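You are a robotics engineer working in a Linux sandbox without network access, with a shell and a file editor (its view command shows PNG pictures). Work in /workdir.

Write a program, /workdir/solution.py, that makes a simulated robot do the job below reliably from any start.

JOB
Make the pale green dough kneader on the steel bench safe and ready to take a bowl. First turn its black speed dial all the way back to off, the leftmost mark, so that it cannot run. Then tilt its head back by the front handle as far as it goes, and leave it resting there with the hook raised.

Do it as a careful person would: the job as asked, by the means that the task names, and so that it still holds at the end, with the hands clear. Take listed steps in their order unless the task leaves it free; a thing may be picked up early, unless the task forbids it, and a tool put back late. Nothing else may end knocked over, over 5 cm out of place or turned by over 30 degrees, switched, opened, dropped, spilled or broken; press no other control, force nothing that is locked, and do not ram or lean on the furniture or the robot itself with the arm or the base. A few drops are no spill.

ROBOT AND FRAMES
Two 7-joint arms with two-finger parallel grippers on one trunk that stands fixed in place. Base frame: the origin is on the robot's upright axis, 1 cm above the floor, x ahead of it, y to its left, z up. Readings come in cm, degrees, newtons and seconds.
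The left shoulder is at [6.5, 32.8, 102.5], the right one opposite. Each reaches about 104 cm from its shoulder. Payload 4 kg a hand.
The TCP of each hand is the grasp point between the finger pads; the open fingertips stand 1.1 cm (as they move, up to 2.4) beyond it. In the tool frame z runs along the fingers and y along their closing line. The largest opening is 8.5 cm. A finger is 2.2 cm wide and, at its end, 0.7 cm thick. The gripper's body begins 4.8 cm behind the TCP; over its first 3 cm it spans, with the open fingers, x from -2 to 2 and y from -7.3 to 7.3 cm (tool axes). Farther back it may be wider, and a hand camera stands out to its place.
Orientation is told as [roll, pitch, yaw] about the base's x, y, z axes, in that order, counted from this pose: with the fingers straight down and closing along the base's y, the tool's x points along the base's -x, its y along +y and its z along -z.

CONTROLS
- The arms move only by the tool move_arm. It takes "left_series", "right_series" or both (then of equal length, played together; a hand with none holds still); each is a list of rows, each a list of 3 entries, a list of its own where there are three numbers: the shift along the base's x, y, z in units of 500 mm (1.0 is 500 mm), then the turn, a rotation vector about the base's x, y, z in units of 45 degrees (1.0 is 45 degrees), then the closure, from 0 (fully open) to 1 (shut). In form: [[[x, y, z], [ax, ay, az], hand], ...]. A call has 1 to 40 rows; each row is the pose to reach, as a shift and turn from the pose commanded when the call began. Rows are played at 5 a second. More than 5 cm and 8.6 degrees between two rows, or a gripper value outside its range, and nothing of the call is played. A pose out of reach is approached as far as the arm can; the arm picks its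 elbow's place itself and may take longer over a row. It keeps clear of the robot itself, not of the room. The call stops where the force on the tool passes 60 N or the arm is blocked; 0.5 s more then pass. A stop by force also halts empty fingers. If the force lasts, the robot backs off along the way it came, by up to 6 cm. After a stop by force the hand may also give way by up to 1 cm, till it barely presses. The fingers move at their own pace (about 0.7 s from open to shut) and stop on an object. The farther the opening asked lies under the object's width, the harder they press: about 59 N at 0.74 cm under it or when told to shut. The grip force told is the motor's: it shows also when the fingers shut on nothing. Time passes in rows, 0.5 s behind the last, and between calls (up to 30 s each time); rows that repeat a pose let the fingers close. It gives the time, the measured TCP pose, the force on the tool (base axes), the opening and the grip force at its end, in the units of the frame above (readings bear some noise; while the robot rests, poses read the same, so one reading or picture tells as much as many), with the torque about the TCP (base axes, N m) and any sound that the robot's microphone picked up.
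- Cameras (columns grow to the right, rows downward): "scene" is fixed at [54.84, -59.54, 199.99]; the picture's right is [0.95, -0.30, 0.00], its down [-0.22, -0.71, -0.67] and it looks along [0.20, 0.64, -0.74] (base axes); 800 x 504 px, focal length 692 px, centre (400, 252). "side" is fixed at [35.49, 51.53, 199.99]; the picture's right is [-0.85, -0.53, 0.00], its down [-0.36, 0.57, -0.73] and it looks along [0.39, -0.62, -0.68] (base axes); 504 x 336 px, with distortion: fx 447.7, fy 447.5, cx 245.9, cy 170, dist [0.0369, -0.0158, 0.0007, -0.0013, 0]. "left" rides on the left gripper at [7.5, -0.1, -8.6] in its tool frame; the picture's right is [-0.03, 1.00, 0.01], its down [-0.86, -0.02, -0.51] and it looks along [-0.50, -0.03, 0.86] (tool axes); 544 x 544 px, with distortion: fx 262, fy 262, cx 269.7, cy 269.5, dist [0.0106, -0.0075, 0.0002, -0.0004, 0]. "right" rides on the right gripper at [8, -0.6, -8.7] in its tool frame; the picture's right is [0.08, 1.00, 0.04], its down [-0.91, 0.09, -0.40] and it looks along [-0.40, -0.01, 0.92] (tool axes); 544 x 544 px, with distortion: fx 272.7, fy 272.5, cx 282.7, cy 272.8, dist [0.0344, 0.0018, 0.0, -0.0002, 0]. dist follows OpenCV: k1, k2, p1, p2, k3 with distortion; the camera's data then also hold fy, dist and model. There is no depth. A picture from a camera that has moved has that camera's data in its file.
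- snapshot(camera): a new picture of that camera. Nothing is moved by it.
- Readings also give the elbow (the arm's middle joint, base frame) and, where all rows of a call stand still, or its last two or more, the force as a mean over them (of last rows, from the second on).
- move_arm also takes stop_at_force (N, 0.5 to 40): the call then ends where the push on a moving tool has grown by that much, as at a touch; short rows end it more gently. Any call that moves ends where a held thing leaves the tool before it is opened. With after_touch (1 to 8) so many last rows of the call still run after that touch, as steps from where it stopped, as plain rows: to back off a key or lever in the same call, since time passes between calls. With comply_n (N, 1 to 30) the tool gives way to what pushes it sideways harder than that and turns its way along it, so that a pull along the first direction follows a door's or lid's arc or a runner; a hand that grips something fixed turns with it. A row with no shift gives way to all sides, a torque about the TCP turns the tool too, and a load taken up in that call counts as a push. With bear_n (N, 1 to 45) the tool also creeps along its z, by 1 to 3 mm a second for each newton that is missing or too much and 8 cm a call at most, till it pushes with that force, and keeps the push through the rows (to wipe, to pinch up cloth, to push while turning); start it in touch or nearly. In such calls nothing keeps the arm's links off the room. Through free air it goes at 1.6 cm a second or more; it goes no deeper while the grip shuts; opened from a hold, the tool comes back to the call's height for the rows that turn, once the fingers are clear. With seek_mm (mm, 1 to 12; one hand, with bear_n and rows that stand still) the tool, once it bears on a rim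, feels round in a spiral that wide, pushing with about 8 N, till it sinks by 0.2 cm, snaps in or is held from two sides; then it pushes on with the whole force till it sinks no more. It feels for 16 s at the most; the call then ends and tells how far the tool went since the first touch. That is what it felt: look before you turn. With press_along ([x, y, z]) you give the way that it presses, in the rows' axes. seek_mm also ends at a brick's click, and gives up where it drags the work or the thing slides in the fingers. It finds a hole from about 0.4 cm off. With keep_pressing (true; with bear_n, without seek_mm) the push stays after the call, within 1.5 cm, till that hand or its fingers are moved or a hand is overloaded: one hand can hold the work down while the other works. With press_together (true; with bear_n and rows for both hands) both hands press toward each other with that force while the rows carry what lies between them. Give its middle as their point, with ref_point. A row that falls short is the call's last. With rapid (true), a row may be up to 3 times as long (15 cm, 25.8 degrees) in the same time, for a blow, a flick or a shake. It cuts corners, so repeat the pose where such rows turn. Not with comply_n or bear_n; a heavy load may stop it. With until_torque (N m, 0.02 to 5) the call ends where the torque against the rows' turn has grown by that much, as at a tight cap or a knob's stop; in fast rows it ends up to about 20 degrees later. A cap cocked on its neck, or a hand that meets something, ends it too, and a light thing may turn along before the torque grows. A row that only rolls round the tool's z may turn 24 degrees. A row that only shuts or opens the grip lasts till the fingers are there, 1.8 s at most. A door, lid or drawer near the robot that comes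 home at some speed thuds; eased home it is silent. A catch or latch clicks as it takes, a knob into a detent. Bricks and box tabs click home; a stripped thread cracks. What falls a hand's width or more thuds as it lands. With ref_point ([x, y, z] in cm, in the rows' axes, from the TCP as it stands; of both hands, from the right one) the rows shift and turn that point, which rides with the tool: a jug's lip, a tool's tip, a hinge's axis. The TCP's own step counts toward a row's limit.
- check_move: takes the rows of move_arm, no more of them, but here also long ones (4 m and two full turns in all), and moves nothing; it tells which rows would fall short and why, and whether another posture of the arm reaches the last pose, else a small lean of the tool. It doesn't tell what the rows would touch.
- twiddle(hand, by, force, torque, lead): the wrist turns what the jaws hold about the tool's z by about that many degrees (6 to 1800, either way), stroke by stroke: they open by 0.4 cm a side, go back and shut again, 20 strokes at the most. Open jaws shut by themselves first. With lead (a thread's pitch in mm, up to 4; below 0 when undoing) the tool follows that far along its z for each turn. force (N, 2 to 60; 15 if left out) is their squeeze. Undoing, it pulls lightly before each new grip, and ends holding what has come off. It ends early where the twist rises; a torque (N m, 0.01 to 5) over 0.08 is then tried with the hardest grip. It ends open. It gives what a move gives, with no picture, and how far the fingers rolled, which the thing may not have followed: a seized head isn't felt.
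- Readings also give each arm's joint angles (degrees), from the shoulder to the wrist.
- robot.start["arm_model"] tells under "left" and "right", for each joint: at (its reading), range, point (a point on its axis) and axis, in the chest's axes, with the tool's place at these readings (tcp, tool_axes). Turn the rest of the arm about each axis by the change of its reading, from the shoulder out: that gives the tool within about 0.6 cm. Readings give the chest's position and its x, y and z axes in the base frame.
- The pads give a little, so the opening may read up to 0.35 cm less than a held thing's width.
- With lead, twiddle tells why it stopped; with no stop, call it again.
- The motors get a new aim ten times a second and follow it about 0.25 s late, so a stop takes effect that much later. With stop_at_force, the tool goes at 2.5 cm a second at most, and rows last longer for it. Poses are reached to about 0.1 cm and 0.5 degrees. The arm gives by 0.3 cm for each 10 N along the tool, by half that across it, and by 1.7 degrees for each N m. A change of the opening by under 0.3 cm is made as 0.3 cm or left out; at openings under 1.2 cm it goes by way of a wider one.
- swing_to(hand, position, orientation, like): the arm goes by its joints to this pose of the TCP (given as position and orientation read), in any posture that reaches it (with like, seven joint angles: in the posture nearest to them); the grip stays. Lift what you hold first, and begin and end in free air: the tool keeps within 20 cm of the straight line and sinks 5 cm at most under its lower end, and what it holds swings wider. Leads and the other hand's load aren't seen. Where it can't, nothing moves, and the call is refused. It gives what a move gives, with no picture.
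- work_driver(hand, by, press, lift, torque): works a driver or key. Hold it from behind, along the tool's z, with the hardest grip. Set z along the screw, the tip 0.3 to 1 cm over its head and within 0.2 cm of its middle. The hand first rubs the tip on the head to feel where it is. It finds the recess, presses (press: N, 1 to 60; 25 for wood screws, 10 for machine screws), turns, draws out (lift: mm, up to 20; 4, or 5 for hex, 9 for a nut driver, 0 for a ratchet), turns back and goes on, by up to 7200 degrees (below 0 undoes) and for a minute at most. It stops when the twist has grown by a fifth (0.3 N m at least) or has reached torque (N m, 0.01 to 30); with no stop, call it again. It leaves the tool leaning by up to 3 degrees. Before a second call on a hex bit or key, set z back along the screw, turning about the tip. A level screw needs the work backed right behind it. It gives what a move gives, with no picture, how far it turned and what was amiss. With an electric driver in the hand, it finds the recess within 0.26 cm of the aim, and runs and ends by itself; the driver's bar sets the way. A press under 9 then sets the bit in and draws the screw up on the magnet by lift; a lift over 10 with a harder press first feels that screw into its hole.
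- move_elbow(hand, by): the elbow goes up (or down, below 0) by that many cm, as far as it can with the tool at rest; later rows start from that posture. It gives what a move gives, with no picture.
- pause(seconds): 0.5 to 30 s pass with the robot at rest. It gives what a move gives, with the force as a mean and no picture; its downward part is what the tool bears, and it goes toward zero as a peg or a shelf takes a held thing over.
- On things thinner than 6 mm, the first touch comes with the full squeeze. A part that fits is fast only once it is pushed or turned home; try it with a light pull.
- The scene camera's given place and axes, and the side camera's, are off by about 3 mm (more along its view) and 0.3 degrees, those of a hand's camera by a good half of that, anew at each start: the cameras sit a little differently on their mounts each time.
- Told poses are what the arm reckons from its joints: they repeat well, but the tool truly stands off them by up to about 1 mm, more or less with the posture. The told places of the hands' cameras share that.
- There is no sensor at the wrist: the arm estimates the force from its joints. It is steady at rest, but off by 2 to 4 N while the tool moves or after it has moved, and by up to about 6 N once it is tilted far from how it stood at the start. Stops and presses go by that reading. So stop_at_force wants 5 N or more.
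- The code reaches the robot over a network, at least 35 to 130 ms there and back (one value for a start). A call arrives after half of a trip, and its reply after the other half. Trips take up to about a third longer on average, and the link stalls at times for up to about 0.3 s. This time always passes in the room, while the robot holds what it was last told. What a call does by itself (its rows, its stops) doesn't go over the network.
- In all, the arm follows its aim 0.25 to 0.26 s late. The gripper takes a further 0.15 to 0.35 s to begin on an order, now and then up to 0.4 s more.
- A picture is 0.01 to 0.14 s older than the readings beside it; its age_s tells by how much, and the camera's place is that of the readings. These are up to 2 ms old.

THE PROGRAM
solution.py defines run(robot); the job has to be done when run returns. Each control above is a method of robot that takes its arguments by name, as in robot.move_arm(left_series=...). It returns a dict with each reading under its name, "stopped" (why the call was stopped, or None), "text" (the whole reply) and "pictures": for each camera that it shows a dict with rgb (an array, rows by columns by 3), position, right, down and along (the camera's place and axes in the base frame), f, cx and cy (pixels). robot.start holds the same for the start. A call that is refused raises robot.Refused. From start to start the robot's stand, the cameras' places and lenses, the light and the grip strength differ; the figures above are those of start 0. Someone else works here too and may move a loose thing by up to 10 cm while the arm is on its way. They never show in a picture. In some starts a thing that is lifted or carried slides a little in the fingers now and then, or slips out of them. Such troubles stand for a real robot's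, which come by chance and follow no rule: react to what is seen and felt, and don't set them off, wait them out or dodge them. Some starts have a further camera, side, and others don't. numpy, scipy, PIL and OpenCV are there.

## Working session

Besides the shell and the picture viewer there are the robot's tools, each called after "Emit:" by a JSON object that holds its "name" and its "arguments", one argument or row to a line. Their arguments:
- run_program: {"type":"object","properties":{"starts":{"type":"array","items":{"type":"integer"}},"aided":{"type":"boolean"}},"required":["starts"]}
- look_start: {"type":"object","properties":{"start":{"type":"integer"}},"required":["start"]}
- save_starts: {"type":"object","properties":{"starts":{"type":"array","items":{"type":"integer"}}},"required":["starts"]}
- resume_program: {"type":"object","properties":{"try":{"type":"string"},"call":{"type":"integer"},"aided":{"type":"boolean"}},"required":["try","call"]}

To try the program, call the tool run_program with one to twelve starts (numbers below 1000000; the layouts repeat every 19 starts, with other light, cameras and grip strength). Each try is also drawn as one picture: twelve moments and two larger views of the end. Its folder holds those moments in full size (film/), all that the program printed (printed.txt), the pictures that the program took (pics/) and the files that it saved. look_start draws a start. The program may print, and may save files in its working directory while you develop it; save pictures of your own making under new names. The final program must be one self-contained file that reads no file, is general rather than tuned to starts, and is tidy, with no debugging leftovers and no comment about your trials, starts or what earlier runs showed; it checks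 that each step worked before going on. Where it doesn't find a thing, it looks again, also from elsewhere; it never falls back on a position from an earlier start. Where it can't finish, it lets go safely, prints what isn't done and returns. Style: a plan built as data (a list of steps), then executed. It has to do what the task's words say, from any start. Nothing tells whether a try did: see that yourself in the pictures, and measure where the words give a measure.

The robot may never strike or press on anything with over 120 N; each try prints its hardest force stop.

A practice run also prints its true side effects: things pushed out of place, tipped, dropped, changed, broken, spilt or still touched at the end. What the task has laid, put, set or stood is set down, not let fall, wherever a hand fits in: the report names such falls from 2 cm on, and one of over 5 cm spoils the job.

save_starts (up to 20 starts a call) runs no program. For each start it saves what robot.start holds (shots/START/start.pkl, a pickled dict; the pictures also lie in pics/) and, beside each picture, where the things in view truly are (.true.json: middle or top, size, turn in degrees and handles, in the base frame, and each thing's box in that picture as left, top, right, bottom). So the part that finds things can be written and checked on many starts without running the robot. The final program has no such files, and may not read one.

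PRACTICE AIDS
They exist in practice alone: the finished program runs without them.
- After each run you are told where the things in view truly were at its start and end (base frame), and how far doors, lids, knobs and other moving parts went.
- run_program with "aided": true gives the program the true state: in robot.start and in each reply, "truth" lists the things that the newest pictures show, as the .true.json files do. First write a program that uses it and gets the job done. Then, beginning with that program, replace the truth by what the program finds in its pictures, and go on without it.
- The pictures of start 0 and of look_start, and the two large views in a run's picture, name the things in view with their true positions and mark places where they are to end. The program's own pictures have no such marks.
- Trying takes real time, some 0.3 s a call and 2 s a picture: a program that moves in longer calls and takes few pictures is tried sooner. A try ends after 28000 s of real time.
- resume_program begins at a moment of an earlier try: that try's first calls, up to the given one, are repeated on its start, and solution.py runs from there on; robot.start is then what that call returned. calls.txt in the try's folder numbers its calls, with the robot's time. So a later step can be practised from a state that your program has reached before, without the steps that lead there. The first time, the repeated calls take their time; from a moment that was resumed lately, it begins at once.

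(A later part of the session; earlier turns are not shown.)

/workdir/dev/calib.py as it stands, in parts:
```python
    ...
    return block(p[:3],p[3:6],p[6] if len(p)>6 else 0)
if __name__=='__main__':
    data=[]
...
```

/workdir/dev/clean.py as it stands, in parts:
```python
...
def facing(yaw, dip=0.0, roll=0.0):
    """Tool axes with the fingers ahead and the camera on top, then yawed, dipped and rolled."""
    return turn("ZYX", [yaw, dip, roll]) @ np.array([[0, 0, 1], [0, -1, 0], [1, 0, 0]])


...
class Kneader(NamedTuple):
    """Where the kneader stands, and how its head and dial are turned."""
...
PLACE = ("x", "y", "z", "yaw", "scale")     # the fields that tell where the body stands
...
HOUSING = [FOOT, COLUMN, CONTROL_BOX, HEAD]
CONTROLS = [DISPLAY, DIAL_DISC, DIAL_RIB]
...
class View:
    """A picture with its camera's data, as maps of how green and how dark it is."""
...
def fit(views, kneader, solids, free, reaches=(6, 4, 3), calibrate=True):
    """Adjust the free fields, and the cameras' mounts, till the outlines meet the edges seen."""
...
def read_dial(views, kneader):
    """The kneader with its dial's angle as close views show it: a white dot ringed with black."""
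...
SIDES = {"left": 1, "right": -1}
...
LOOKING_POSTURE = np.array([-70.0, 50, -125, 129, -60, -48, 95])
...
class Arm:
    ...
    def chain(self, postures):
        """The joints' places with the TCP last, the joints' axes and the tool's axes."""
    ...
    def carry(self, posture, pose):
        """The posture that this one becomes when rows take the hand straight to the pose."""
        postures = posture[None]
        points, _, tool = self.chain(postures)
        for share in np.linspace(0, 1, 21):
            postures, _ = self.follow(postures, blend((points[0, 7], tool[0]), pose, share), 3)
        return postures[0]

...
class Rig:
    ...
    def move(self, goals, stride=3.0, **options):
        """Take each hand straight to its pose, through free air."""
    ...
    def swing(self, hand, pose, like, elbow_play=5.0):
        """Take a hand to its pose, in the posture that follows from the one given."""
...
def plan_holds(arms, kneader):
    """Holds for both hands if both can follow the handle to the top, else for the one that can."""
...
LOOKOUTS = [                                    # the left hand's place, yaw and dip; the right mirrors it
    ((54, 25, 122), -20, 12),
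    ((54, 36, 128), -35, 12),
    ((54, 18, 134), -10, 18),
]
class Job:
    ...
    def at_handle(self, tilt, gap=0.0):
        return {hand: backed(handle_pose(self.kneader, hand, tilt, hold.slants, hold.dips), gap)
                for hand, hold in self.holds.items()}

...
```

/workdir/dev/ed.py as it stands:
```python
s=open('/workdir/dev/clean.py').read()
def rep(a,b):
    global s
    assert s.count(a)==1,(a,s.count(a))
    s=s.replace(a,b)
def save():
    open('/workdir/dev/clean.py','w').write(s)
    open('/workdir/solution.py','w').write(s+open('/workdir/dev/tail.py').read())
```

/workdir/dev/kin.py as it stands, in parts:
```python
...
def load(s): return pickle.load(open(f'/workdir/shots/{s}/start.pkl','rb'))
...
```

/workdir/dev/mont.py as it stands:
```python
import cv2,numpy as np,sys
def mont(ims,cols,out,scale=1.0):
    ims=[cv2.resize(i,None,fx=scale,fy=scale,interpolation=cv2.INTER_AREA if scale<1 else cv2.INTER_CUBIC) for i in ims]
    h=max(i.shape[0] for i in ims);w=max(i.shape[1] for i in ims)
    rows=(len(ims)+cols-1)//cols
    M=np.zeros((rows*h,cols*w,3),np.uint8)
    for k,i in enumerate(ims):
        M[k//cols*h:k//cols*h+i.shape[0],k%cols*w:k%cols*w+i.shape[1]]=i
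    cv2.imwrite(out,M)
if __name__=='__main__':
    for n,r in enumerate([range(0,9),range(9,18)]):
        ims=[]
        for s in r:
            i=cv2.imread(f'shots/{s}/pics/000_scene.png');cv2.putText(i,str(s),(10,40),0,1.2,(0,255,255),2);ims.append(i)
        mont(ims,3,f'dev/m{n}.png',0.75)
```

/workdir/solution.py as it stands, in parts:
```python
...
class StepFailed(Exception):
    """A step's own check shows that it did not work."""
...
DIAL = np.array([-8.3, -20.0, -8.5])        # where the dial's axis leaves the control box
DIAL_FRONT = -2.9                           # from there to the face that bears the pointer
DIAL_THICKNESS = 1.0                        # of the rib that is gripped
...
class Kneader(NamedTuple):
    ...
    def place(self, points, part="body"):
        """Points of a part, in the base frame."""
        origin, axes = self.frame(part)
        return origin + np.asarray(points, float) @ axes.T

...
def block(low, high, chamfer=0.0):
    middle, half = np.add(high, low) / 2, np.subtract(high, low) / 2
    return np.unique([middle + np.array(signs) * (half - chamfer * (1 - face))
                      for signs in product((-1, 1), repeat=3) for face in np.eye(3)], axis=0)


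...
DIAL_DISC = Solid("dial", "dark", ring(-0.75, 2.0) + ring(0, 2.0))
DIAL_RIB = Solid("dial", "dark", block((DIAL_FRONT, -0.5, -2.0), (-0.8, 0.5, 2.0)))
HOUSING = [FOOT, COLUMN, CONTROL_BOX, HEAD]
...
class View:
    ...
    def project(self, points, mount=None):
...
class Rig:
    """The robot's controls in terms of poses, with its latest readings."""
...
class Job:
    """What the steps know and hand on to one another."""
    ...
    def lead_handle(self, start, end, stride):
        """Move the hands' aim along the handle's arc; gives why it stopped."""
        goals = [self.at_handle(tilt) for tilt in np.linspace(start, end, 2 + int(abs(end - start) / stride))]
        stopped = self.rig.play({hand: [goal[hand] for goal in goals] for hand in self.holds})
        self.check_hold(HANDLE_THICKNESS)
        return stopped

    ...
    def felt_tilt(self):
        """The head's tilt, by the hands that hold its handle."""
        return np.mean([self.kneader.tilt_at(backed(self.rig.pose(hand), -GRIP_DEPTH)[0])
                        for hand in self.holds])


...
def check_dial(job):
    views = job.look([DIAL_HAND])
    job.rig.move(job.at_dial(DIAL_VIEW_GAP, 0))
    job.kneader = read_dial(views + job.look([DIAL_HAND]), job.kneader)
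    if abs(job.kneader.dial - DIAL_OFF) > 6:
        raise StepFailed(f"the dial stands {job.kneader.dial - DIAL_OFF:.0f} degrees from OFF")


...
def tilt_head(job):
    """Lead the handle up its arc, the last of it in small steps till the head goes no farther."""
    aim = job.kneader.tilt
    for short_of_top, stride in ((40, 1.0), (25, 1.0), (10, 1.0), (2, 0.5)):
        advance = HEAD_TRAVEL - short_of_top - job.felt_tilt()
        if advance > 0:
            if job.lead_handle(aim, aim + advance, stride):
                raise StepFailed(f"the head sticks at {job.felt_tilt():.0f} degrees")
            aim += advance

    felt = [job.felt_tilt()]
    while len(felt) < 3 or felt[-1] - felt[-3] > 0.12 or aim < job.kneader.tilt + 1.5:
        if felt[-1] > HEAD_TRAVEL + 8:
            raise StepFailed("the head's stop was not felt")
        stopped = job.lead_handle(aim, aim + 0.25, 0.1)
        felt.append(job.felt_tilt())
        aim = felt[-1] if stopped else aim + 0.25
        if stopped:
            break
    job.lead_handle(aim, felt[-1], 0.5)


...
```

Emit:
{"name": "run_program", "arguments": {
  "starts": [210,218,221,225,229,237,240,244,256,275]
}}

```text
start 210: the program ran to its end; ended at 154 s after 72 calls; force stops 0; side effects: none; picture: runs/011_start210/film.png
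truly, at the start (base frame, cm): kneader speed dial middle [102.0, -5.1, 101.6], turned to 120.0 degrees (shut 0.0, open 120.0); kneader head middle [93.3, 14.0, 114.3], turned to -0.0 degrees (shut 0.0, open 55.0)
truly, at the end (base frame, cm): kneader speed dial middle [102.0, -5.1, 101.6], turned to 0.1 degrees (shut 0.0, open 120.0); kneader head middle [103.3, 15.2, 125.4], turned to 55.0 degrees (shut 0.0, open 55.0); dough hook middle [87.3, 13.4, 125.1], turned to -0.1 degrees (shut 0.0, open 360.0)
truly, parts that move: kneader speed dial turns from 0 (shut) to 120 (open) degrees: 120 at the start, -0 to 120 on the way, 0.1 at the end; kneader head turns from 0 (shut) to 55 (open) degrees: -0 at the start, -0 to 55 on the way, 55 at the end; dough hook turns from 0 (shut) to 360 (open) degrees: -0 at the start, -0.1 to -0 on the way, -0.1 at the end; sieve drawer slides from 0 (shut) to 368 (open) mm: -0 at the start, -0 to -0 on the way, -0 at the end
Done: turn the speed dial to OFF
Done: tilt the head back to its stop

start 218: the program ran to its end; ended at 144 s after 71 calls; force stops 0; side effects: none; picture: runs/011_start218/film.png
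truly, at the start (base frame, cm): kneader speed dial middle [101.6, -7.7, 100.7], turned to 120.0 degrees (shut 0.0, open 120.0); kneader head middle [94.7, 12.1, 113.4], turned to -0.0 degrees (shut 0.0, open 55.0)
truly, at the end (base frame, cm): kneader speed dial middle [101.6, -7.7, 100.7], turned to 0.2 degrees (shut 0.0, open 120.0); kneader head middle [104.8, 12.4, 124.5], turned to 55.0 degrees (shut 0.0, open 55.0); dough hook middle [88.7, 12.1, 124.1], turned to -0.1 degrees (shut 0.0, open 360.0); water doser key middle [78.5, 56.7, 122.2], slid to -0.0 (shut 0.0, open 0.4)
truly, parts that move: kneader speed dial turns from 0 (shut) to 120 (open) degrees: 120 at the start, 0.2 to 120 on the way, 0.2 at the end; kneader head turns from 0 (shut) to 55 (open) degrees: -0 at the start, -0 to 55 on the way, 55 at the end; water doser key slides from 0 (shut) to 4 (open) mm: -0 at the start, -0 to -0 on the way, -0 at the end; dough hook turns from 0 (shut) to 360 (open) degrees: -0 at the start, -0.1 to -0 on the way, -0.1 at the end; sieve drawer slides from 0 (shut) to 368 (open) mm: -0 at the start, -0 to -0 on the way, -0 at the end
Done: turn the speed dial to OFF
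Done: tilt the head back to its stop

start 221: the program ran to its end; ended at 156 s after 76 calls; force stops 0; side effects: none; picture: runs/011_start221/film.png
truly, at the start (base frame, cm): kneader speed dial middle [102.5, -2.6, 101.4], turned to 120.0 degrees (shut 0.0, open 120.0); kneader head middle [93.9, 16.6, 114.1], turned to -0.0 degrees (shut 0.0, open 55.0)
truly, at the end (base frame, cm): kneader speed dial middle [102.5, -2.6, 101.4], turned to 0.0 degrees (shut 0.0, open 120.0); kneader head middle [104.0, 17.6, 125.2], turned to 55.0 degrees (shut 0.0, open 55.0); dough hook middle [88.0, 16.0, 124.8], turned to -0.1 degrees (shut 0.0, open 360.0); water doser key middle [74.1, 59.7, 122.9], slid to -0.0 (shut 0.0, open 0.4)
truly, parts that move: kneader speed dial turns from 0 (shut) to 120 (open) degrees: 120 at the start, -0 to 120 on the way, 0 at the end; kneader head turns from 0 (shut) to 55 (open) degrees: -0 at the start, -0 to 55 on the way, 55 at the end; dough hook turns from 0 (shut) to 360 (open) degrees: -0 at the start, -0.1 to -0 on the way, -0.1 at the end; water doser key slides from 0 (shut) to 4 (open) mm: -0 at the start, -0 to -0 on the way, -0 at the end; sieve drawer slides from 0 (shut) to 368 (open) mm: -0 at the start, -0 to -0 on the way, -0 at the end
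Done: turn the speed dial to OFF
Done: tilt the head back to its stop

start 225: the program ran to its end; ended at 149 s after 74 calls; force stops 0; side effects: none; picture: runs/011_start225/film.png
truly, at the start (base frame, cm): kneader speed dial middle [103.0, -0.6, 100.8], turned to 120.0 degrees (shut 0.0, open 120.0); kneader head middle [94.2, 18.5, 113.5], turned to -0.0 degrees (shut 0.0, open 55.0)
truly, at the end (base frame, cm): kneader speed dial middle [103.0, -0.6, 100.8], turned to 0.0 degrees (shut 0.0, open 120.0); kneader head middle [104.3, 19.7, 124.6], turned to 55.0 degrees (shut 0.0, open 55.0); dough hook middle [88.3, 17.9, 124.2], turned to -0.1 degrees (shut 0.0, open 360.0); water doser key middle [73.9, 61.4, 122.3], slid to -0.0 (shut 0.0, open 0.4)
truly, parts that move: kneader speed dial turns from 0 (shut) to 120 (open) degrees: 120 at the start, -0 to 120 on the way, 0 at the end; kneader head turns from 0 (shut) to 55 (open) degrees: -0 at the start, -0 to 55 on the way, 55 at the end; dough hook turns from 0 (shut) to 360 (open) degrees: -0 at the start, -0.1 to -0 on the way, -0.1 at the end; water doser key slides from 0 (shut) to 4 (open) mm: -0 at the start, -0 to -0 on the way, -0 at the end; sieve drawer slides from 0 (shut) to 368 (open) mm: -0 at the start, -0 to -0 on the way, -0 at the end
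Done: turn the speed dial to OFF
Done: tilt the head back to its stop

start 229: the program ran to its end; ended at 163 s after 75 calls; force stops 0; side effects: none; picture: runs/011_start229/film.png
truly, at the start (base frame, cm): kneader speed dial middle [102.0, -5.1, 101.6], turned to 120.0 degrees (shut 0.0, open 120.0); kneader head middle [93.3, 14.0, 114.3], turned to -0.0 degrees (shut 0.0, open 55.0)
truly, at the end (base frame, cm): kneader speed dial middle [102.0, -5.1, 101.6], turned to 0.0 degrees (shut 0.0, open 120.0); kneader head middle [103.3, 15.2, 125.4], turned to 55.0 degrees (shut 0.0, open 55.0); dough hook middle [87.3, 13.4, 125.1], turned to -0.1 degrees (shut 0.0, open 360.0)
truly, parts that move: kneader speed dial turns from 0 (shut) to 120 (open) degrees: 120 at the start, -0 to 120 on the way, 0 at the end; kneader head turns from 0 (shut) to 55 (open) degrees: -0 at the start, -0 to 55 on the way, 55 at the end; dough hook turns from 0 (shut) to 360 (open) degrees: -0 at the start, -0.1 to -0 on the way, -0.1 at the end; sieve drawer slides from 0 (shut) to 368 (open) mm: -0 at the start, -0 to -0 on the way, -0 at the end; water doser dial turns from 0 (shut) to 120 (open) degrees: 0 at the start, 0 to 0 on the way, 0 at the end
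Done: turn the speed dial to OFF
Done: tilt the head back to its stop

start 237: the program ran to its end; ended at 154 s after 74 calls; force stops 0; side effects: none; picture: runs/011_start237/film.png
truly, at the start (base frame, cm): kneader speed dial middle [101.6, -7.7, 100.7], turned to 120.0 degrees (shut 0.0, open 120.0); kneader head middle [94.7, 12.1, 113.4], turned to -0.0 degrees (shut 0.0, open 55.0)
truly, at the end (base frame, cm): kneader speed dial middle [101.6, -7.7, 100.7], turned to 0.0 degrees (shut 0.0, open 120.0); kneader head middle [104.8, 12.4, 124.5], turned to 55.0 degrees (shut 0.0, open 55.0); dough hook middle [88.7, 12.1, 124.1], turned to -0.1 degrees (shut 0.0, open 360.0); water doser key middle [78.5, 56.7, 122.2], slid to -0.0 (shut 0.0, open 0.4)
truly, parts that move: kneader speed dial turns from 0 (shut) to 120 (open) degrees: 120 at the start, 0 to 120 on the way, 0 at the end; kneader head turns from 0 (shut) to 55 (open) degrees: -0 at the start, -0 to 55 on the way, 55 at the end; water doser key slides from 0 (shut) to 4 (open) mm: -0 at the start, -0 to -0 on the way, -0 at the end; dough hook turns from 0 (shut) to 360 (open) degrees: -0 at the start, -0.1 to -0 on the way, -0.1 at the end; sieve drawer slides from 0 (shut) to 368 (open) mm: -0 at the start, -0 to -0 on the way, -0 at the end
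Done: turn the speed dial to OFF
Done: tilt the head back to its stop

start 240: the program ran to its end; ended at 150 s after 72 calls; force stops 0; side effects: none; picture: runs/011_start240/film.png
truly, at the start (base frame, cm): kneader speed dial middle [102.5, -2.6, 101.4], turned to 120.0 degrees (shut 0.0, open 120.0); kneader head middle [93.9, 16.6, 114.1], turned to -0.0 degrees (shut 0.0, open 55.0)
truly, at the end (base frame, cm): kneader speed dial middle [102.5, -2.6, 101.4], turned to 0.0 degrees (shut 0.0, open 120.0); kneader head middle [104.0, 17.6, 125.2], turned to 54.9 degrees (shut 0.0, open 55.0); dough hook middle [87.9, 16.0, 124.8], turned to -0.1 degrees (shut 0.0, open 360.0)
truly, parts that move: kneader speed dial turns from 0 (shut) to 120 (open) degrees: 120 at the start, 0 to 120 on the way, 0 at the end; kneader head turns from 0 (shut) to 55 (open) degrees: -0 at the start, -0 to 55 on the way, 54.9 at the end; dough hook turns from 0 (shut) to 360 (open) degrees: -0 at the start, -0.1 to -0 on the way, -0.1 at the end; sieve drawer slides from 0 (shut) to 368 (open) mm: -0 at the start, -0 to -0 on the way, -0 at the end
Done: turn the speed dial to OFF
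Done: tilt the head back to its stop

start 244: the program ran to its end; ended at 149 s after 73 calls; force stops 0; side effects: none; picture: runs/011_start244/film.png
truly, at the start (base frame, cm): kneader speed dial middle [103.0, -0.6, 100.8], turned to 120.0 degrees (shut 0.0, open 120.0); kneader head middle [94.2, 18.5, 113.5], turned to -0.0 degrees (shut 0.0, open 55.0)
truly, at the end (base frame, cm): kneader speed dial middle [103.0, -0.6, 100.8], turned to 0.0 degrees (shut 0.0, open 120.0); kneader head middle [104.3, 19.7, 124.6], turned to 55.0 degrees (shut 0.0, open 55.0); dough hook middle [88.3, 17.9, 124.2], turned to -0.1 degrees (shut 0.0, open 360.0); water doser key middle [73.9, 61.4, 122.3], slid to -0.0 (shut 0.0, open 0.4)
truly, parts that move: kneader speed dial turns from 0 (shut) to 120 (open) degrees: 120 at the start, -0 to 120 on the way, 0 at the end; kneader head turns from 0 (shut) to 55 (open) degrees: -0 at the start, -0 to 55 on the way, 55 at the end; dough hook turns from 0 (shut) to 360 (open) degrees: -0 at the start, -0.1 to -0 on the way, -0.1 at the end; water doser key slides from 0 (shut) to 4 (open) mm: -0 at the start, -0 to -0 on the way, -0 at the end; sieve drawer slides from 0 (shut) to 368 (open) mm: -0 at the start, -0 to -0 on the way, -0 at the end
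Done: turn the speed dial to OFF
Done: tilt the head back to its stop

start 256: the program ran to its end; ended at 158 s after 75 calls; force stops 0; side effects: none; picture: runs/011_start256/film.png
truly, at the start (base frame, cm): kneader speed dial middle [101.6, -7.7, 100.7], turned to 120.0 degrees (shut 0.0, open 120.0); kneader head middle [94.7, 12.1, 113.4], turned to -0.0 degrees (shut 0.0, open 55.0)
truly, at the end (base frame, cm): kneader speed dial middle [101.6, -7.7, 100.7], turned to -0.0 degrees (shut 0.0, open 120.0); kneader head middle [104.8, 12.4, 124.5], turned to 55.0 degrees (shut 0.0, open 55.0); dough hook middle [88.7, 12.1, 124.1], turned to -0.1 degrees (shut 0.0, open 360.0); water doser key middle [78.5, 56.7, 122.2], slid to -0.0 (shut 0.0, open 0.4)
truly, parts that move: kneader speed dial turns from 0 (shut) to 120 (open) degrees: 120 at the start, -0 to 120 on the way, -0 at the end; kneader head turns from 0 (shut) to 55 (open) degrees: -0 at the start, -0 to 55 on the way, 55 at the end; water doser key slides from 0 (shut) to 4 (open) mm: -0 at the start, -0 to -0 on the way, -0 at the end; dough hook turns from 0 (shut) to 360 (open) degrees: -0 at the start, -0.1 to -0 on the way, -0.1 at the end; sieve drawer slides from 0 (shut) to 368 (open) mm: -0 at the start, -0 to -0 on the way, -0 at the end
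Done: turn the speed dial to OFF
Done: tilt the head back to its stop

start 275: the program ran to its end; ended at 149 s after 77 calls; force stops 0; side effects: none; picture: runs/011_start275/film.png
truly, at the start (base frame, cm): kneader speed dial middle [101.6, -7.7, 100.7], turned to 120.0 degrees (shut 0.0, open 120.0); kneader head middle [94.7, 12.1, 113.4], turned to -0.0 degrees (shut 0.0, open 55.0)
truly, at the end (base frame, cm): kneader speed dial middle [101.6, -7.7, 100.7], turned to -0.0 degrees (shut 0.0, open 120.0); kneader head middle [104.8, 12.4, 124.5], turned to 55.0 degrees (shut 0.0, open 55.0); dough hook middle [88.7, 12.1, 124.1], turned to -0.1 degrees (shut 0.0, open 360.0); water doser key middle [78.5, 56.7, 122.2], slid to -0.0 (shut 0.0, open 0.4)
truly, parts that move: kneader speed dial turns from 0 (shut) to 120 (open) degrees: 120 at the start, -0 to 120 on the way, -0 at the end; kneader head turns from 0 (shut) to 55 (open) degrees: -0 at the start, -0 to 55 on the way, 55 at the end; water doser key slides from 0 (shut) to 4 (open) mm: -0 at the start, -0 to -0 on the way, -0 at the end; dough hook turns from 0 (shut) to 360 (open) degrees: -0 at the start, -0.1 to -0 on the way, -0.1 at the end; sieve drawer slides from 0 (shut) to 368 (open) mm: -0 at the start, -0 to -0 on the way, -0 at the end
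Done: turn the speed dial to OFF
Done: tilt the head back to its stop
```

```bash
cd /workdir/dev && python summ.py 011; grep -E "roll -(5|6)" ../runs/011_start218/log.txt | cut -c1-150; grep " th " ../runs/011_start240/log.txt | tail -6
```

```text
210 1 m0.86 7 dq [12] dial ['-59.9'] ['57.1', '-57.2'] Fd4 eD [-0.2 -0.  -0.1] eH [-0.1  0.3 -0. ] n 1 fr25 max33 th 54.47 54.86
218 9 m0.75 7 dq [1] dial ['-59.9'] ['57.4', '-57.0'] Fd4 eD [-0.2  0.  -0.1] eH [-0.3  0.1 -0.1] n 1 fr16 max32 th 54.41 55.07
221 12 m0.80 7 dq [2] dial ['-60.1'] ['55.5', '-57.1'] Fd4 eD [-0.3 -0.1 -0. ] eH [-0.2  0.1 -0. ] n 1 fr17 max25 th 55.07 55.19
225 16 m0.67 7 dq [1] dial ['-60.0'] ['56.3', '-58.4'] Fd2 eD [-0.1  0.1 -0.1] eH [-0.3  0.1  0.1] n 1 fr10 max18 th 54.9 55.12
229 1 m0.75 7 dq [8] dial ['-60.1'] ['54.3', '-58.9'] Fd2 eD [ 0.2 -0.   0. ] eH [ 0.  -0.1  0.1] n 1 fr37 max52 th 55.38 55.03
237 9 m0.89 7 dq [1] dial ['-60.0'] ['57.3', '-57.2'] Fd3 eD [ 0.1 -0.  -0.1] eH [-0.1  0.  -0. ] n 1 fr17 max26 th 55.01 55.07
240 12 m0.82 7 dq [1] dial ['-60.1'] ['59.3', '-59.0'] Fd4 eD [-0.1 -0.  -0. ] eH [-0.2  0.2  0.1] n 1 fr11 max19 th 54.47 55.02
244 16 m0.86 7 dq [4] dial ['-60.2'] ['60.4', '-58.6'] Fd6 eD [-0.2 -0.  -0. ] eH [-0.1  0.2  0. ] n 1 fr13 max18 th 54.66 54.88
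256 9 m0.76 7 dq [1] dial ['-61.3'] ['59.0', '-58.6'] Fd5 eD [ 0.1 -0.   0. ] eH [-0.1  0.3  0. ] n 1 fr23 max36 th 54.9 55.21
275 9 m0.69 7 dq [3] dial ['-60.2'] ['53.5', '-57.1'] Fd7 eD [ 0.2  0.1 -0.2] eH [ 0.1  0.1 -0. ] n 1 fr23 max31 th 55.56 55.2
play 39.4 r [ 92.8  -7.8 100.6] roll -59.8 F [ 1 -1  0] T [-0.7  0.1  0.3] w 8.52 q [ 14  65 -19  68 -26 -51  95]  
play 58.7 r [ 98.8  -7.8 100.7] roll -50.3 F [0 1 4] T [-0.6  0.3  0.2] w 1.0 q [ 13  72 -21  50 -27 -41  93]  click
play 61.7 r [ 98.8  -7.8 100.7] roll -59.9 F [ 0 -1  2] T [-0.6  0.1  0.3] w 1.0 q [ 14  71 -19  50 -28 -41 102] stopped in row 13 (right hand): the t
play 63.4 r [ 98.8  -7.8 100.7] roll -59.9 F [ 1 -1 -1] T [-0.6  0.   0.2] w 3.08 q [ 14  71 -19  50 -28 -41 102]  
play 64.9 r [ 92.9  -7.9 100.7] roll -59.9 F [ 2 -2  0] T [-0.4  0.   0.4] w 3.08 q [ 14  65 -19  68 -26 -51  96]  
play 66.9 r [ 92.9  -7.9 100.7] roll -59.9 F [ 2 -1  0] T [-0.4 -0.   0.2] w 8.52 q [ 14  65 -19  68 -26 -51  96]  
play 127.1 l th 53.79 r 34.80 F [ -4   4 -10] w 1.2 g 54  
play 128.4 l th 54.06 r 34.83 F [ -3   4 -10] w 1.2 g 54  
play 129.6 l th 54.35 r 34.81 F [-4  5 -8] w 1.2 g 54  
play 130.8 l th 54.47 r 34.79 F [ -4   6 -11] w 1.2 g 54  
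play 132.0 l th 54.47 r 34.79 F [ -4   8 -17] w 1.2 g 54  
play 133.2 l th 54.39 r 34.79 F [-2  0  8] w 1.2 g 54  
```

```bash
cd /workdir/dev && grep -E " th |swing dq (8|12) " ../runs/011_start229/log.txt | cut -c1-130; grep -E "swing dq 12 " ../runs/011_start210/log.txt; grep -c elbow ../runs/011_start{210,229,244}/calls.txt; grep elbow ../runs/011_start{210,229}/calls.txt | cut -c1-200; cat > v6.py <<'E'
from calib import *
import ast
def views(d,n): return [View(*x) for x in pickle.load(open(f'{d}/v{n}.pkl','rb'))]
def fits(d): return [Kneader(*ast.literal_eval(l[l.index('['):l.index(']')+1])) for l in open(d+'/log.txt') if l.startswith('FIT')]
if __name__=='__main__':
  for d in sorted(glob.glob('/workdir/runs/011*'))[:7]:
    vs=sum([views(d,n) for n in range(4)],[]);k=fit(vs,fits(d)[2],HOUSING+CONTROLS,[*PLACE,'dial'],(6,4,3));e=views(d,4)+views(d,5)
    for v in e:v.mount=vs[-1].mount
    o=[]
    for f in (-2.9,-2.8,-2.7):
        S.DIAL_FRONT=f;o.append(np.array([read_dial([v],k).dial for v in vs[-2:]+e]).round(1))
    print(*o)
E
python v6.py
```

```text
swing dq 8 103.5 l [ 58.3  26.3 119.1] roll -101.9 F [0 3 2] T [-0.2  0.1 -0.5] w 8.5 q [-81  44 -98 117 -53   2  -1]  
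play 117.5 l th 0.06 r 34.76 F [-1  3  1] w 1.21 g 47  
play 121.0 l th 11.97 r 34.94 F [ -8   7 -39] w 1.21 g 46  
play 125.6 l th 30.87 r 34.91 F [ -6  11 -37] w 1.21 g 47  
play 129.4 l th 45.45 r 34.83 F [  1  11 -37] w 1.21 g 47  
play 133.6 l th 53.60 r 34.85 F [  5  11 -35] w 1.21 g 47  
play 135.0 l th 53.81 r 34.83 F [  6  11 -35] w 1.21 g 47  
play 136.3 l th 54.31 r 34.85 F [  5   8 -32] w 1.21 g 46  
play 137.5 l th 54.46 r 34.84 F [  6   9 -34] w 1.21 g 47  
play 138.7 l th 54.72 r 34.83 F [  4   9 -35] w 1.21 g 48  
play 139.8 l th 55.00 r 34.85 F [  4   9 -34] w 1.21 g 47  
play 141.2 l th 55.08 r 34.85 F [  2   9 -35] w 1.21 g 47  
play 142.7 l th 55.35 r 34.86 F [  3   9 -39] w 1.21 g 46  
play 143.9 l th 55.37 r 34.86 F [  3  10 -45] w 1.21 g 47  
play 145.0 l th 55.38 r 34.85 F [  2  10 -51] w 1.21 g 47  
play 146.4 l th 55.38 r 34.86 F [  4   3 -10] w 1.21 g 46  
swing dq 12 96.8 l [ 57.3  25.8 119.8] roll -102.2 F [-3 -1  1] T [0.1 0.1 0.4] w 8.53 q [ -84   41 -101  118  -42    1  -18]  
../runs/011_start210/calls.txt:0
../runs/011_start229/calls.txt:0
../runs/011_start244/calls.txt:0
[ 57.5  57.7 -57.4 -57.1] [ 58.8  57.5 -57.  -59.2] [ 60.8  58.  -56.6 -60.9]
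[ 57.4  58.2 -57.1 -56.8] [ 59.1  58.5 -56.7 -58.9] [ 60.8  58.3 -56.3 -60.5]
[ 58.   58.4 -56.9 -57.3] [ 59.8  58.3 -56.8 -59.1] [ 61.8  57.7 -57.3 -61.8]
[ 57.4  58.  -58.4 -58.4] [ 59.8  58.1 -58.  -60.9] [ 61.3  57.8 -58.3 -62.8]
[ 57.8  57.6 -59.1 -58.6] [ 59.9  57.3 -59.2 -61. ] [ 61.7  57.  -59.  -63.2]
[ 57.8  57.4 -56.4 -58.1] [ 59.9  57.5 -56.3 -60.1] [ 61.6  57.  -56.5 -62.1]
[ 57.5  58.5 -59.5 -58.4] [ 59.7  58.3 -58.8 -60.1] [ 61.4  57.8 -59.4 -61.8]
```

```bash
cd /workdir/dev && python - <<'E'
from ed import rep,save
rep('DIAL_FRONT = -2.9                           # from there to the face that bears the pointer','DIAL_FRONT = -2.8                           # from there to the white pointer on its rib')
rep('block((DIAL_FRONT, -0.5','block((-2.9, -0.5')
rep('DIAL_OFF) > 6:','DIAL_OFF) > 7:')
rep('''    job.lead_handle(aim, felt[-1], 0.5)
''','''    job.lead_handle(aim, (aim + felt[-1]) / 2, 0.5)     # ease the push without drawing the head down
''')
save()
from v6 import *
from mont import mont
d='/workdir/runs/011_start237';k=fits(d)[-1]
v=[v for v in views(d,9) if v.name=='right'][0];c=v.project(k.place([-8,0,-4])).astype(int)
a=cv2.resize(v.picture['rgb'][c[1]-35:c[1]+35,c[0]-60:c[0]+60,::-1],None,fx=5,fy=5,interpolation=cv2.INTER_CUBIC)
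mont([a,views(d,1)[0].picture['rgb'][...,::-1]],2,'a.png')
E
cat >> ../solution.py <<'E'
# fault injection
_run=run
def run(robot):
    robot.start['pictures'].pop('side',None)
    return _run(robot)
_cnt={}
def _hit(k):
    _cnt[k]=_cnt.get(k,0)+1;return _cnt[k]
_loc=locate
def locate(v):
    k=_loc(v)
    if _hit('loc') in (1,2):raise StepFailed('injected')
    return k
_roll=Rig.roll
def _r(self,hand,angle,stride,**o):
    if _hit('roll')==1:
        _roll(self,hand,-55,stride);return 'injected'
    return _roll(self,hand,angle,stride,**o)
Rig.roll=_r
_lh=Job.lead_handle
def _l(self,a,b,s):
    r=_lh(self,a,b,s)
    if self.felt_tilt()>25 and _hit('a')==1:return 'injected'
    if self.felt_tilt()>51 and _hit('b')==1:return 'injected'
    return r
Job.lead_handle=_l
E
```

```text
(no output)
```

View /workdir/dev/a.png

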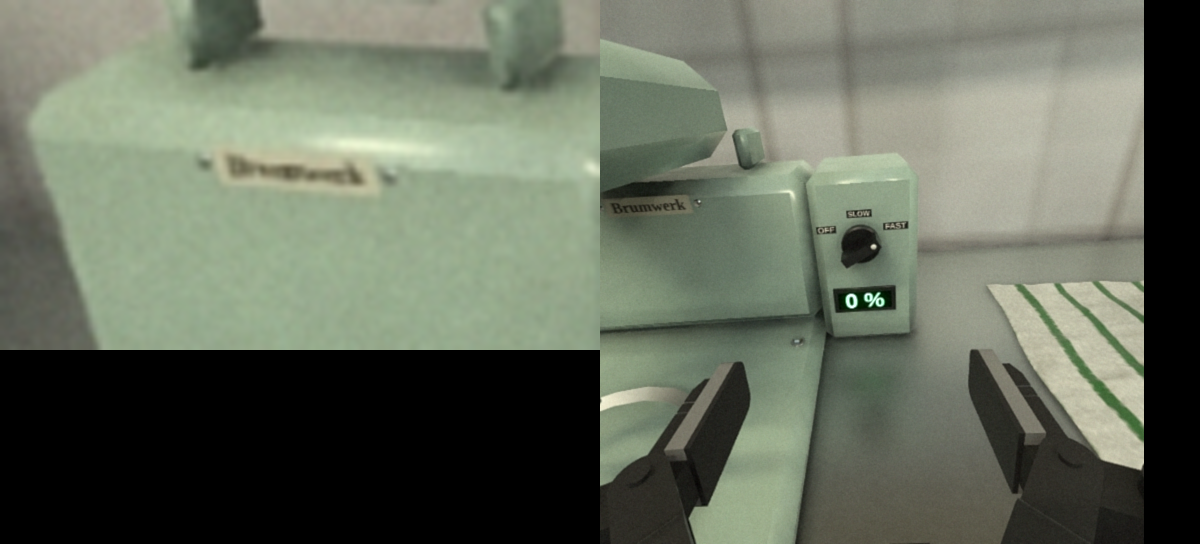

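Emit:
{"name": "run_program", "arguments": {
  "starts": [3,229,8]
}}

```text
start 3: the program ran to its end; ended at 256 s after 115 calls; force stops 0; side effects: kneader head was not taken as far as it goes; picture: runs/012_start3/film.png
truly, at the start (base frame, cm): kneader speed dial middle [102.2, -20.4, 101.0], turned to 120.0 degrees (shut 0.0, open 120.0); kneader head middle [96.8, -0.1, 113.6], turned to -0.0 degrees (shut 0.0, open 55.0)
truly, at the end (base frame, cm): kneader speed dial middle [102.2, -20.4, 101.0], turned to 0.0 degrees (shut 0.0, open 120.0); kneader head middle [101.1, -0.3, 121.0], turned to 30.5 degrees (shut 0.0, open 55.0); dough hook middle [86.6, 0.5, 114.0], turned to -0.0 degrees (shut 0.0, open 360.0); water doser key middle [84.0, 45.6, 122.5], slid to -0.0 (shut 0.0, open 0.4)
truly, parts that move: kneader speed dial turns from 0 (shut) to 120 (open) degrees: 120 at the start, -0 to 120 on the way, 0 at the end; kneader head turns from 0 (shut) to 55 (open) degrees: -0 at the start, -0 to 30.5 on the way, 30.5 at the end; water doser key slides from 0 (shut) to 4 (open) mm: -0 at the start, -0 to -0 on the way, -0 at the end; water doser dial turns from 0 (shut) to 120 (open) degrees: 0 at the start, 0 to 0 on the way, 0 at the end; dough hook turns from 0 (shut) to 360 (open) degrees: -0 at the start, -0 to -0 on the way, -0 at the end; sieve drawer slides from 0 (shut) to 368 (open) mm: -0 at the start, -0 to -0 on the way, -0 at the end
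Could not turn the speed dial to OFF: the dial does not turn freely.
Done: turn the speed dial to OFF
Could not tilt the head back to its stop: it found no way there; nothing moved.
Could not tilt the head back to its stop: the head sticks at 31 degrees.
Could not tilt the head back to its stop: it found no way there; nothing moved.
Not done: tilt the head back to its stop

start 229: the program ran to its end; ended at 250 s after 104 calls; force stops 0; side effects: kneader head was not taken as far as it goes; picture: runs/012_start229/film.png
truly, at the start (base frame, cm): kneader speed dial middle [102.0, -5.1, 101.6], turned to 120.0 degrees (shut 0.0, open 120.0); kneader head middle [93.3, 14.0, 114.3], turned to -0.0 degrees (shut 0.0, open 55.0)
truly, at the end (base frame, cm): kneader speed dial middle [102.0, -5.1, 101.6], turned to 0.0 degrees (shut 0.0, open 120.0); kneader head middle [97.6, 14.5, 121.8], turned to 31.0 degrees (shut 0.0, open 55.0); dough hook middle [83.1, 13.0, 114.9], turned to -0.0 degrees (shut 0.0, open 360.0)
truly, parts that move: kneader speed dial turns from 0 (shut) to 120 (open) degrees: 120 at the start, -0 to 120 on the way, 0 at the end; kneader head turns from 0 (shut) to 55 (open) degrees: -0 at the start, -0 to 31 on the way, 31 at the end; dough hook turns from 0 (shut) to 360 (open) degrees: -0 at the start, -0 to -0 on the way, -0 at the end; water doser dial turns from 0 (shut) to 120 (open) degrees: 0 at the start, 0 to 0 on the way, 0 at the end; sieve drawer slides from 0 (shut) to 368 (open) mm: -0 at the start, -0 to -0 on the way, -0 at the end
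Could not turn the speed dial to OFF: the dial does not turn freely.
Done: turn the speed dial to OFF
Could not tilt the head back to its stop: the head sticks at 31 degrees.
Could not tilt the head back to its stop: a hand fell short of its place.
Could not tilt the head back to its stop: it found no way there; nothing moved.
Not done: tilt the head back to its stop

start 8: the program ran to its end; ended at 209 s after 95 calls; force stops 0; side effects: kneader head was not taken as far as it goes; picture: runs/012_start8/film.png
truly, at the start (base frame, cm): kneader speed dial middle [95.9, -30.0, 100.4], turned to 120.0 degrees (shut 0.0, open 120.0); kneader head middle [91.9, -9.3, 113.1], turned to -0.0 degrees (shut 0.0, open 55.0)
truly, at the end (base frame, cm): kneader speed dial middle [95.9, -30.0, 100.4], turned to -0.0 degrees (shut 0.0, open 120.0); kneader head middle [91.9, -9.3, 113.1], turned to -0.0 degrees (shut 0.0, open 55.0); water doser key middle [82.3, 37.1, 121.9], slid to -0.0 (shut 0.0, open 0.4); water doser dial middle [83.2, 49.1, 120.4], turned to 0.0 degrees (shut 0.0, open 120.0); dough hook middle [83.0, -8.2, 99.7], turned to -0.0 degrees (shut 0.0, open 360.0)
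truly, parts that move: kneader speed dial turns from 0 (shut) to 120 (open) degrees: 120 at the start, -0 to 120 on the way, -0 at the end; kneader head turns from 0 (shut) to 55 (open) degrees: -0 at the start, -0 to -0 on the way, -0 at the end; water doser key slides from 0 (shut) to 4 (open) mm: -0 at the start, -0 to -0 on the way, -0 at the end; water doser dial turns from 0 (shut) to 120 (open) degrees: 0 at the start, 0 to 0 on the way, 0 at the end; dough hook turns from 0 (shut) to 360 (open) degrees: -0 at the start, -0 to -0 on the way, -0 at the end; sieve drawer slides from 0 (shut) to 368 (open) mm: -0 at the start, -0 to -0 on the way, -0 at the end
Could not turn the speed dial to OFF: the dial does not turn freely.
Done: turn the speed dial to OFF
Could not tilt the head back to its stop: it found no way there; nothing moved.
Could not tilt the head back to its stop: it found no way there; nothing moved.
Could not tilt the head back to its stop: it found no way there; nothing moved.
Not done: tilt the head back to its stop
```

```bash
cd /workdir && for s in 3 229 8; do echo == $s; awk '/^DIAL -5/{f=1} f' runs/012_start$s/log.txt | grep -E "swing|SWING|FIT" | grep -v "dq 5 " | sed -E 's/F \[[^]]*\] T \[[^]]*\] w [0-9.]+//; s/ +/ /g' | cut -c1-130; done; grep -A3 "^FIT 1[4-6]" runs/012_start229/log.txt | grep play | cut -c1-150; grep -n -i -E "elbow|swing" runs/012_start8/calls.txt | tail -5 | cut -c1-250
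```

```text
== 3
FIT 12 [111.75, -0.83, 109.71, -2.71, 0.08, 0.0, 0.99] 0.73
SWINGFAIL it found no way there; nothing moved
FIT 13 [111.79, -0.83, 109.69, -2.77, 0.14, 0.0, 0.99] 0.7
swing dq 1 188.1 l [ 60.5 15.1 112.6] roll -87.1 q [-49 66 -85 132 9 -49 -27] 
swing dq 0 194.5 r [ 61.3 -14.7 113. ] roll 86.7 q [-50 72 -91 128 3 -38 -17] 
FIT 14 [112.2, -0.99, 109.31, -2.88, 0.36, 0.0, 0.99] 0.76
FIT 15 [112.2, -1.02, 109.31, -2.89, 0.28, 0.0, 0.99] 0.75
FIT 16 [111.99, -0.82, 109.69, -2.79, 30.75, 0.0, 0.99] 0.7
swing dq 0 256.3 l [ 67. 13.4 128. ] roll -85.7 q [ -42 65 -106 112 -21 -43 1] 
SWINGFAIL it found no way there; nothing moved
== 229
swing dq 4 178.7 l [ 54. 25. 122.] roll -0.0 q [ -76 47 -123 128 -63 -42 94] 
swing dq 4 182.8 r [ 54. -25. 122.] roll -0.2 q [ -76 47 -123 128 -63 -42 94] 
FIT 12 [109.4, 15.89, 109.76, 6.61, 0.12, 0.0, 1.0] 0.82
swing dq 3 197.8 l [ 58.3 26.3 119.3] roll -102.6 q [-82 42 -98 116 -48 5 -8] 
FIT 13 [108.95, 15.69, 110.15, 6.67, 0.05, 0.0, 1.0] 0.76
FIT 14 [108.95, 15.67, 110.12, 6.69, 0.08, 0.0, 1.0] 0.72
swing dq 4 239.4 l [ 54. 25. 122.] roll 0.1 q [ -76 47 -123 128 -63 -42 95] 
FIT 15 [109.43, 15.91, 109.79, 6.54, 31.1, 0.0, 1.0] 0.75
SWINGFAIL it found no way there; nothing moved
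== 8
play 204.3 l [ 69.8  17.2 116.1] roll -103.0 F [0 4 1] T [-0.4  0.1 -0.6] w 8.5 q [-50  52 -87 104 -48 -12  -3]  
play 206.7 l [ 69.7  17.2 116.1] roll -103.0 F [0 4 1] T [-0.4  0.1 -0.6] w 3.04 q [-50  52 -87 105 -48 -12  -3]  
play 209.4 l [ 73.5  14.3 115. ] roll -102.6 F [-1  3  1] T [-0.2 -0.1 -0.5] w 3.04 q [-42  54 -82  98 -47 -13  -2]  
76:76 181.6 s swing_to
81:81 190.3 s swing_to
82:82 191.1 s swing_to
87:87 200.2 s swing_to
88:88 201.0 s swing_to
```

```bash
cd /workdir && tail -9 runs/012_start229/log.txt | sed -E 's/T \[[^]]*\]//; s/ +/ /g' | cut -c1-170; echo; tail -14 runs/012_start8/log.txt | grep -v "dq [45] "| sed -E 's/T \[[^]]*\]//; s/ +/ /g' | cut -c1-170; tail -12 runs/012_start229/calls.txt | tr '\n' ';'
```

```text
play 222.4 l [ 80.5 15. 131.7] roll -87.5 F [-2 3 -2] w 3.04 q [-35 52 -87 82 -34 -18 0] 
play 226.4 l [ 64.2 24.7 132. ] roll -86.8 F [1 4 0] w 3.04 q [ -67 51 -108 111 -32 -23 -5] 
play 227.7 l [ 64.2 24.6 132. ] roll -86.8 F [1 4 0] w 3.04 q [ -67 51 -108 111 -32 -23 -5] 
play 231.7 l [ 46.4 33.9 130.5] roll -86.8 F [2 2 0] w 3.04 q [-109 56 -128 128 -38 -5 -6] 
play 233.7 l [ 46.5 33.9 130.5] roll -86.8 F [2 2 1] w 8.5 q [-109 56 -128 128 -38 -5 -6] 
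swing dq 4 239.4 l [ 54. 25. 122.] roll 0.1 F [0 3 0] w 8.5 q [ -76 47 -123 128 -63 -42 95] 
swing dq 5 240.2 r [ 54. -25. 122.] roll -0.2 F [0 0 0] w 8.5 q [ -76 47 -123 128 -63 -42 94] 
FIT 15 [109.43, 15.91, 109.79, 6.54, 31.1, 0.0, 1.0] 0.75
SWINGFAIL it found no way there; nothing moved

play 174.8 r [ 74.8 -27.3 104.2] roll -0.1 F [ 2 -1 1] w 8.51 q [-12 46 -39 115 -24 -73 35] 
play 176.6 r [ 60.8 -27.7 110.7] roll 0.1 F [3 0 0] w 8.51 q [-16 26 -47 137 -35 -75 29] 
FIT 12 [107.34, -11.2, 109.3, -6.9, 0.08, 0.0, 1.0] 0.87
SWINGFAIL it found no way there; nothing moved
FIT 13 [107.36, -11.2, 109.3, -6.9, 0.09, 0.0, 1.0] 0.88
SWINGFAIL it found no way there; nothing moved
FIT 14 [107.36, -11.19, 109.29, -6.91, 0.09, 0.0, 1.0] 0.89
SWINGFAIL it found no way there; nothing moved
92 219.4 s move_arm;93 222.4 s move_arm;94 226.4 s move_arm;95 227.7 s move_arm;96 231.7 s move_arm;97 233.7 s move_arm;98 239.4 s swing_to;99 240.2 s swing_to;100 241.3 s pause;101 241.4 s snapshot;102 241.5 s snapshot;103 241.6 s snapshot;
```

```bash
cd /workdir && cp dev/clean.py solution.py && cat >> solution.py <<'E'
def run(robot):
    np.set_printoptions(suppress=True,precision=0)
    import pickle
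    st=dict(robot.start)
    job=Job(robot);rig=job.rig
    def home():
        (x,y,z),yaw,dip=LOOKOUTS[0]
        for hand,side in SIDES.items():rig.swing(hand,(np.array([x,side*y,z]),facing(side*yaw,dip)),LOOKING_POSTURE)
    home()
    job.kneader=Kneader(107.36, -11.19, 109.29, -6.91, 0.09, 0.0, 1.0);job.holds=plan_holds(rig.arms,job.kneader)
    for hand in SIDES:
        for gap,up,out in ((20,0,0),(17,0,0),(14,0,0),(17,6,0),(17,0,8)):
            p,R=job.at_handle(0,gap)[hand];pose=(p+[0,SIDES[hand]*out,up],R);q=rig.arms[hand].carry(job.holds[hand].posture,pose)
            P=rig.arms[hand].chain(np.linspace(rig.readings[hand+'_joint angles'],q,21))[0]
            try:
                rig.swing(hand,pose,job.holds[hand].posture,99);r=np.array(rig.readings[hand+'_joint angles'])-q;home()
            except robot.Refused as e:r='REFUSED'
            print(hand,gap,up,out,pose[0],q,'elbow',P[-1,3],'wrist',P[-1,5],'sink %.1f'%(P[:,7,2].min()-P[-1,7,2]),r)
    for hand in SIDES:
        pose=job.at_handle(0,17)[hand];q=rig.arms[hand].carry(job.holds[hand].posture,pose)
        rig.move({hand:pose})
        for i in range(3):
            w,t=rig.arms[hand].chain(np.array([q,rig.readings[hand+'_joint angles']]))[0]
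            print(hand,np.array(rig.readings[hand+'_joint angles']),w[3],t[3],rig.readings[hand+'_elbow'])
            if i<2 and abs(w[3,2]-t[3,2])>.5:
                try:rig.readings=robot.move_elbow(hand=hand,by=float(w[3,2]-t[3,2]));print(rig.readings['text'][:150].replace('\n',' '))
                except robot.Refused as e:print(e)
E
```

```text
(no output)
```

Emit:
{"name": "run_program", "arguments": {
  "starts": [8],
  "aided": true
}}

```text
start 8: the program ran to its end; ended at 39 s after 16 calls; force stops 0; side effects: kneader head was not taken as far as it goes; picture: runs/013_start8/film.png
truly, at the start (base frame, cm): kneader speed dial middle [95.9, -30.0, 100.4], turned to 120.0 degrees (shut 0.0, open 120.0); kneader head middle [91.9, -9.3, 113.1], turned to -0.0 degrees (shut 0.0, open 55.0)
truly, at the end (base frame, cm): kneader speed dial middle [95.9, -30.0, 100.4], turned to 120.0 degrees (shut 0.0, open 120.0); kneader head middle [91.9, -9.3, 113.1], turned to -0.0 degrees (shut 0.0, open 55.0); dough hook middle [83.0, -8.2, 99.7], turned to -0.0 degrees (shut 0.0, open 360.0); water doser key middle [82.3, 37.1, 121.9], slid to -0.0 (shut 0.0, open 0.4); sieve drawer middle [69.6, -6.7, 73.0], slid to -0.0 (shut 0.0, open 36.8)
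truly, parts that move: kneader speed dial turns from 0 (shut) to 120 (open) degrees: 120 at the start, 120 to 120 on the way, 120 at the end; kneader head turns from 0 (shut) to 55 (open) degrees: -0 at the start, -0 to -0 on the way, -0 at the end; water doser key slides from 0 (shut) to 4 (open) mm: -0 at the start, -0 to -0 on the way, -0 at the end; water doser dial turns from 0 (shut) to 120 (open) degrees: 0 at the start, 0 to 0 on the way, 0 at the end; dough hook turns from 0 (shut) to 360 (open) degrees: -0 at the start, -0 to -0 on the way, -0 at the end; sieve drawer slides from 0 (shut) to 368 (open) mm: -0 at the start, -0 to -0 on the way, -0 at the end
left 20 0 0 [ 58.   9. 110.] [-41.  81. -82. 132.  24. -52. -17.] elbow [ 37.  61. 109.] wrist [ 36.  30. 104.] sink 0.0 REFUSED
left 17 0 0 [ 60.   7. 110.] [-38.  81. -82. 128.  22. -51. -17.] elbow [ 38.  59. 110.] wrist [ 38.  28. 104.] sink 0.0 REFUSED
left 14 0 0 [ 62.   5. 111.] [-34.  80. -83. 123.  21. -50. -18.] elbow [ 40.  57. 110.] wrist [ 41.  26. 105.] sink 0.0 REFUSED
left 17 6 0 [ 60.   7. 116.] [-39.  72. -88. 126.  14. -48. -20.] elbow [ 36.  59. 116.] wrist [ 38.  28. 110.] sink 0.0 REFUSED
left 17 0 8 [ 60.  15. 110.] [-52.  84. -85. 128.  28. -37. -20.] elbow [ 31.  67. 108.] wrist [ 38.  36. 104.] sink 0.0 REFUSED
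right 20 0 0 [ 56. -21. 111.] [-62.  86. -93. 139.  10. -42.  -3.] elbow [ 25. -70. 106.] wrist [ 31. -40. 106.] sink 0.0 REFUSED
right 17 0 0 [ 58. -20. 111.] [-57.  86. -93. 136.   9. -43.  -3.] elbow [ 28. -69. 106.] wrist [ 34. -38. 106.] sink 0.0 REFUSED
right 14 0 0 [ 61. -18. 111.] [-53.  85. -93. 132.   8. -44.  -3.] elbow [ 30. -67. 107.] wrist [ 36. -36. 107.] sink 0.0 REFUSED
right 17 6 0 [ 58. -20. 117.] [ -59.   76. -100.  133.    0.  -40.   -6.] elbow [ 26. -68. 113.] wrist [ 34. -38. 112.] sink 0.0 REFUSED
right 17 0 8 [ 58. -28. 111.] [-71.  89. -95. 131.  10. -24.  -4.] elbow [ 18. -73. 104.] wrist [ 34. -46. 106.] sink 0.0 REFUSED
left [ -31.  113. -115.  128.  -11.  -49.   42.] [ 38.  59. 110.] [39. 54. 87.] [38.77, 54.2, 86.69]
clock: 32.9 left_position: [60.29, 7.22, 110.22] left_orientation: [101.2, 8.1, -131.9] left_force: [2.3, -0.7, 1.7] left_wrist_torque: [0.25, 0.14, -
left [-38.  80. -82. 128.  22. -51. -17.] [ 38.  59. 110.] [ 38.  59. 110.] [38.2, 59.1, 110.0]
left [-38.  80. -82. 128.  22. -51. -17.] [ 38.  59. 110.] [ 38.  59. 110.] [38.2, 59.1, 110.0]
right [ -48.  112. -119.  136.  -24.  -51.   46.] [ 28. -69. 106.] [ 31. -63.  88.] [31.31, -63.1, 87.59]
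clock: 38.9 left_position: [60.29, 7.23, 110.23] left_orientation: [101.2, 8.1, -131.9] left_force: [2.6, -0.9, 1.4] left_wrist_torque: [0.22, -0.04, 
right [-57.  86. -93. 136.   9. -44.  -3.] [ 28. -69. 106.] [ 28. -69. 106.] [27.9, -68.8, 106.31]
right [-57.  86. -93. 136.   9. -44.  -3.] [ 28. -69. 106.] [ 28. -69. 106.] [27.9, -68.8, 106.31]
```

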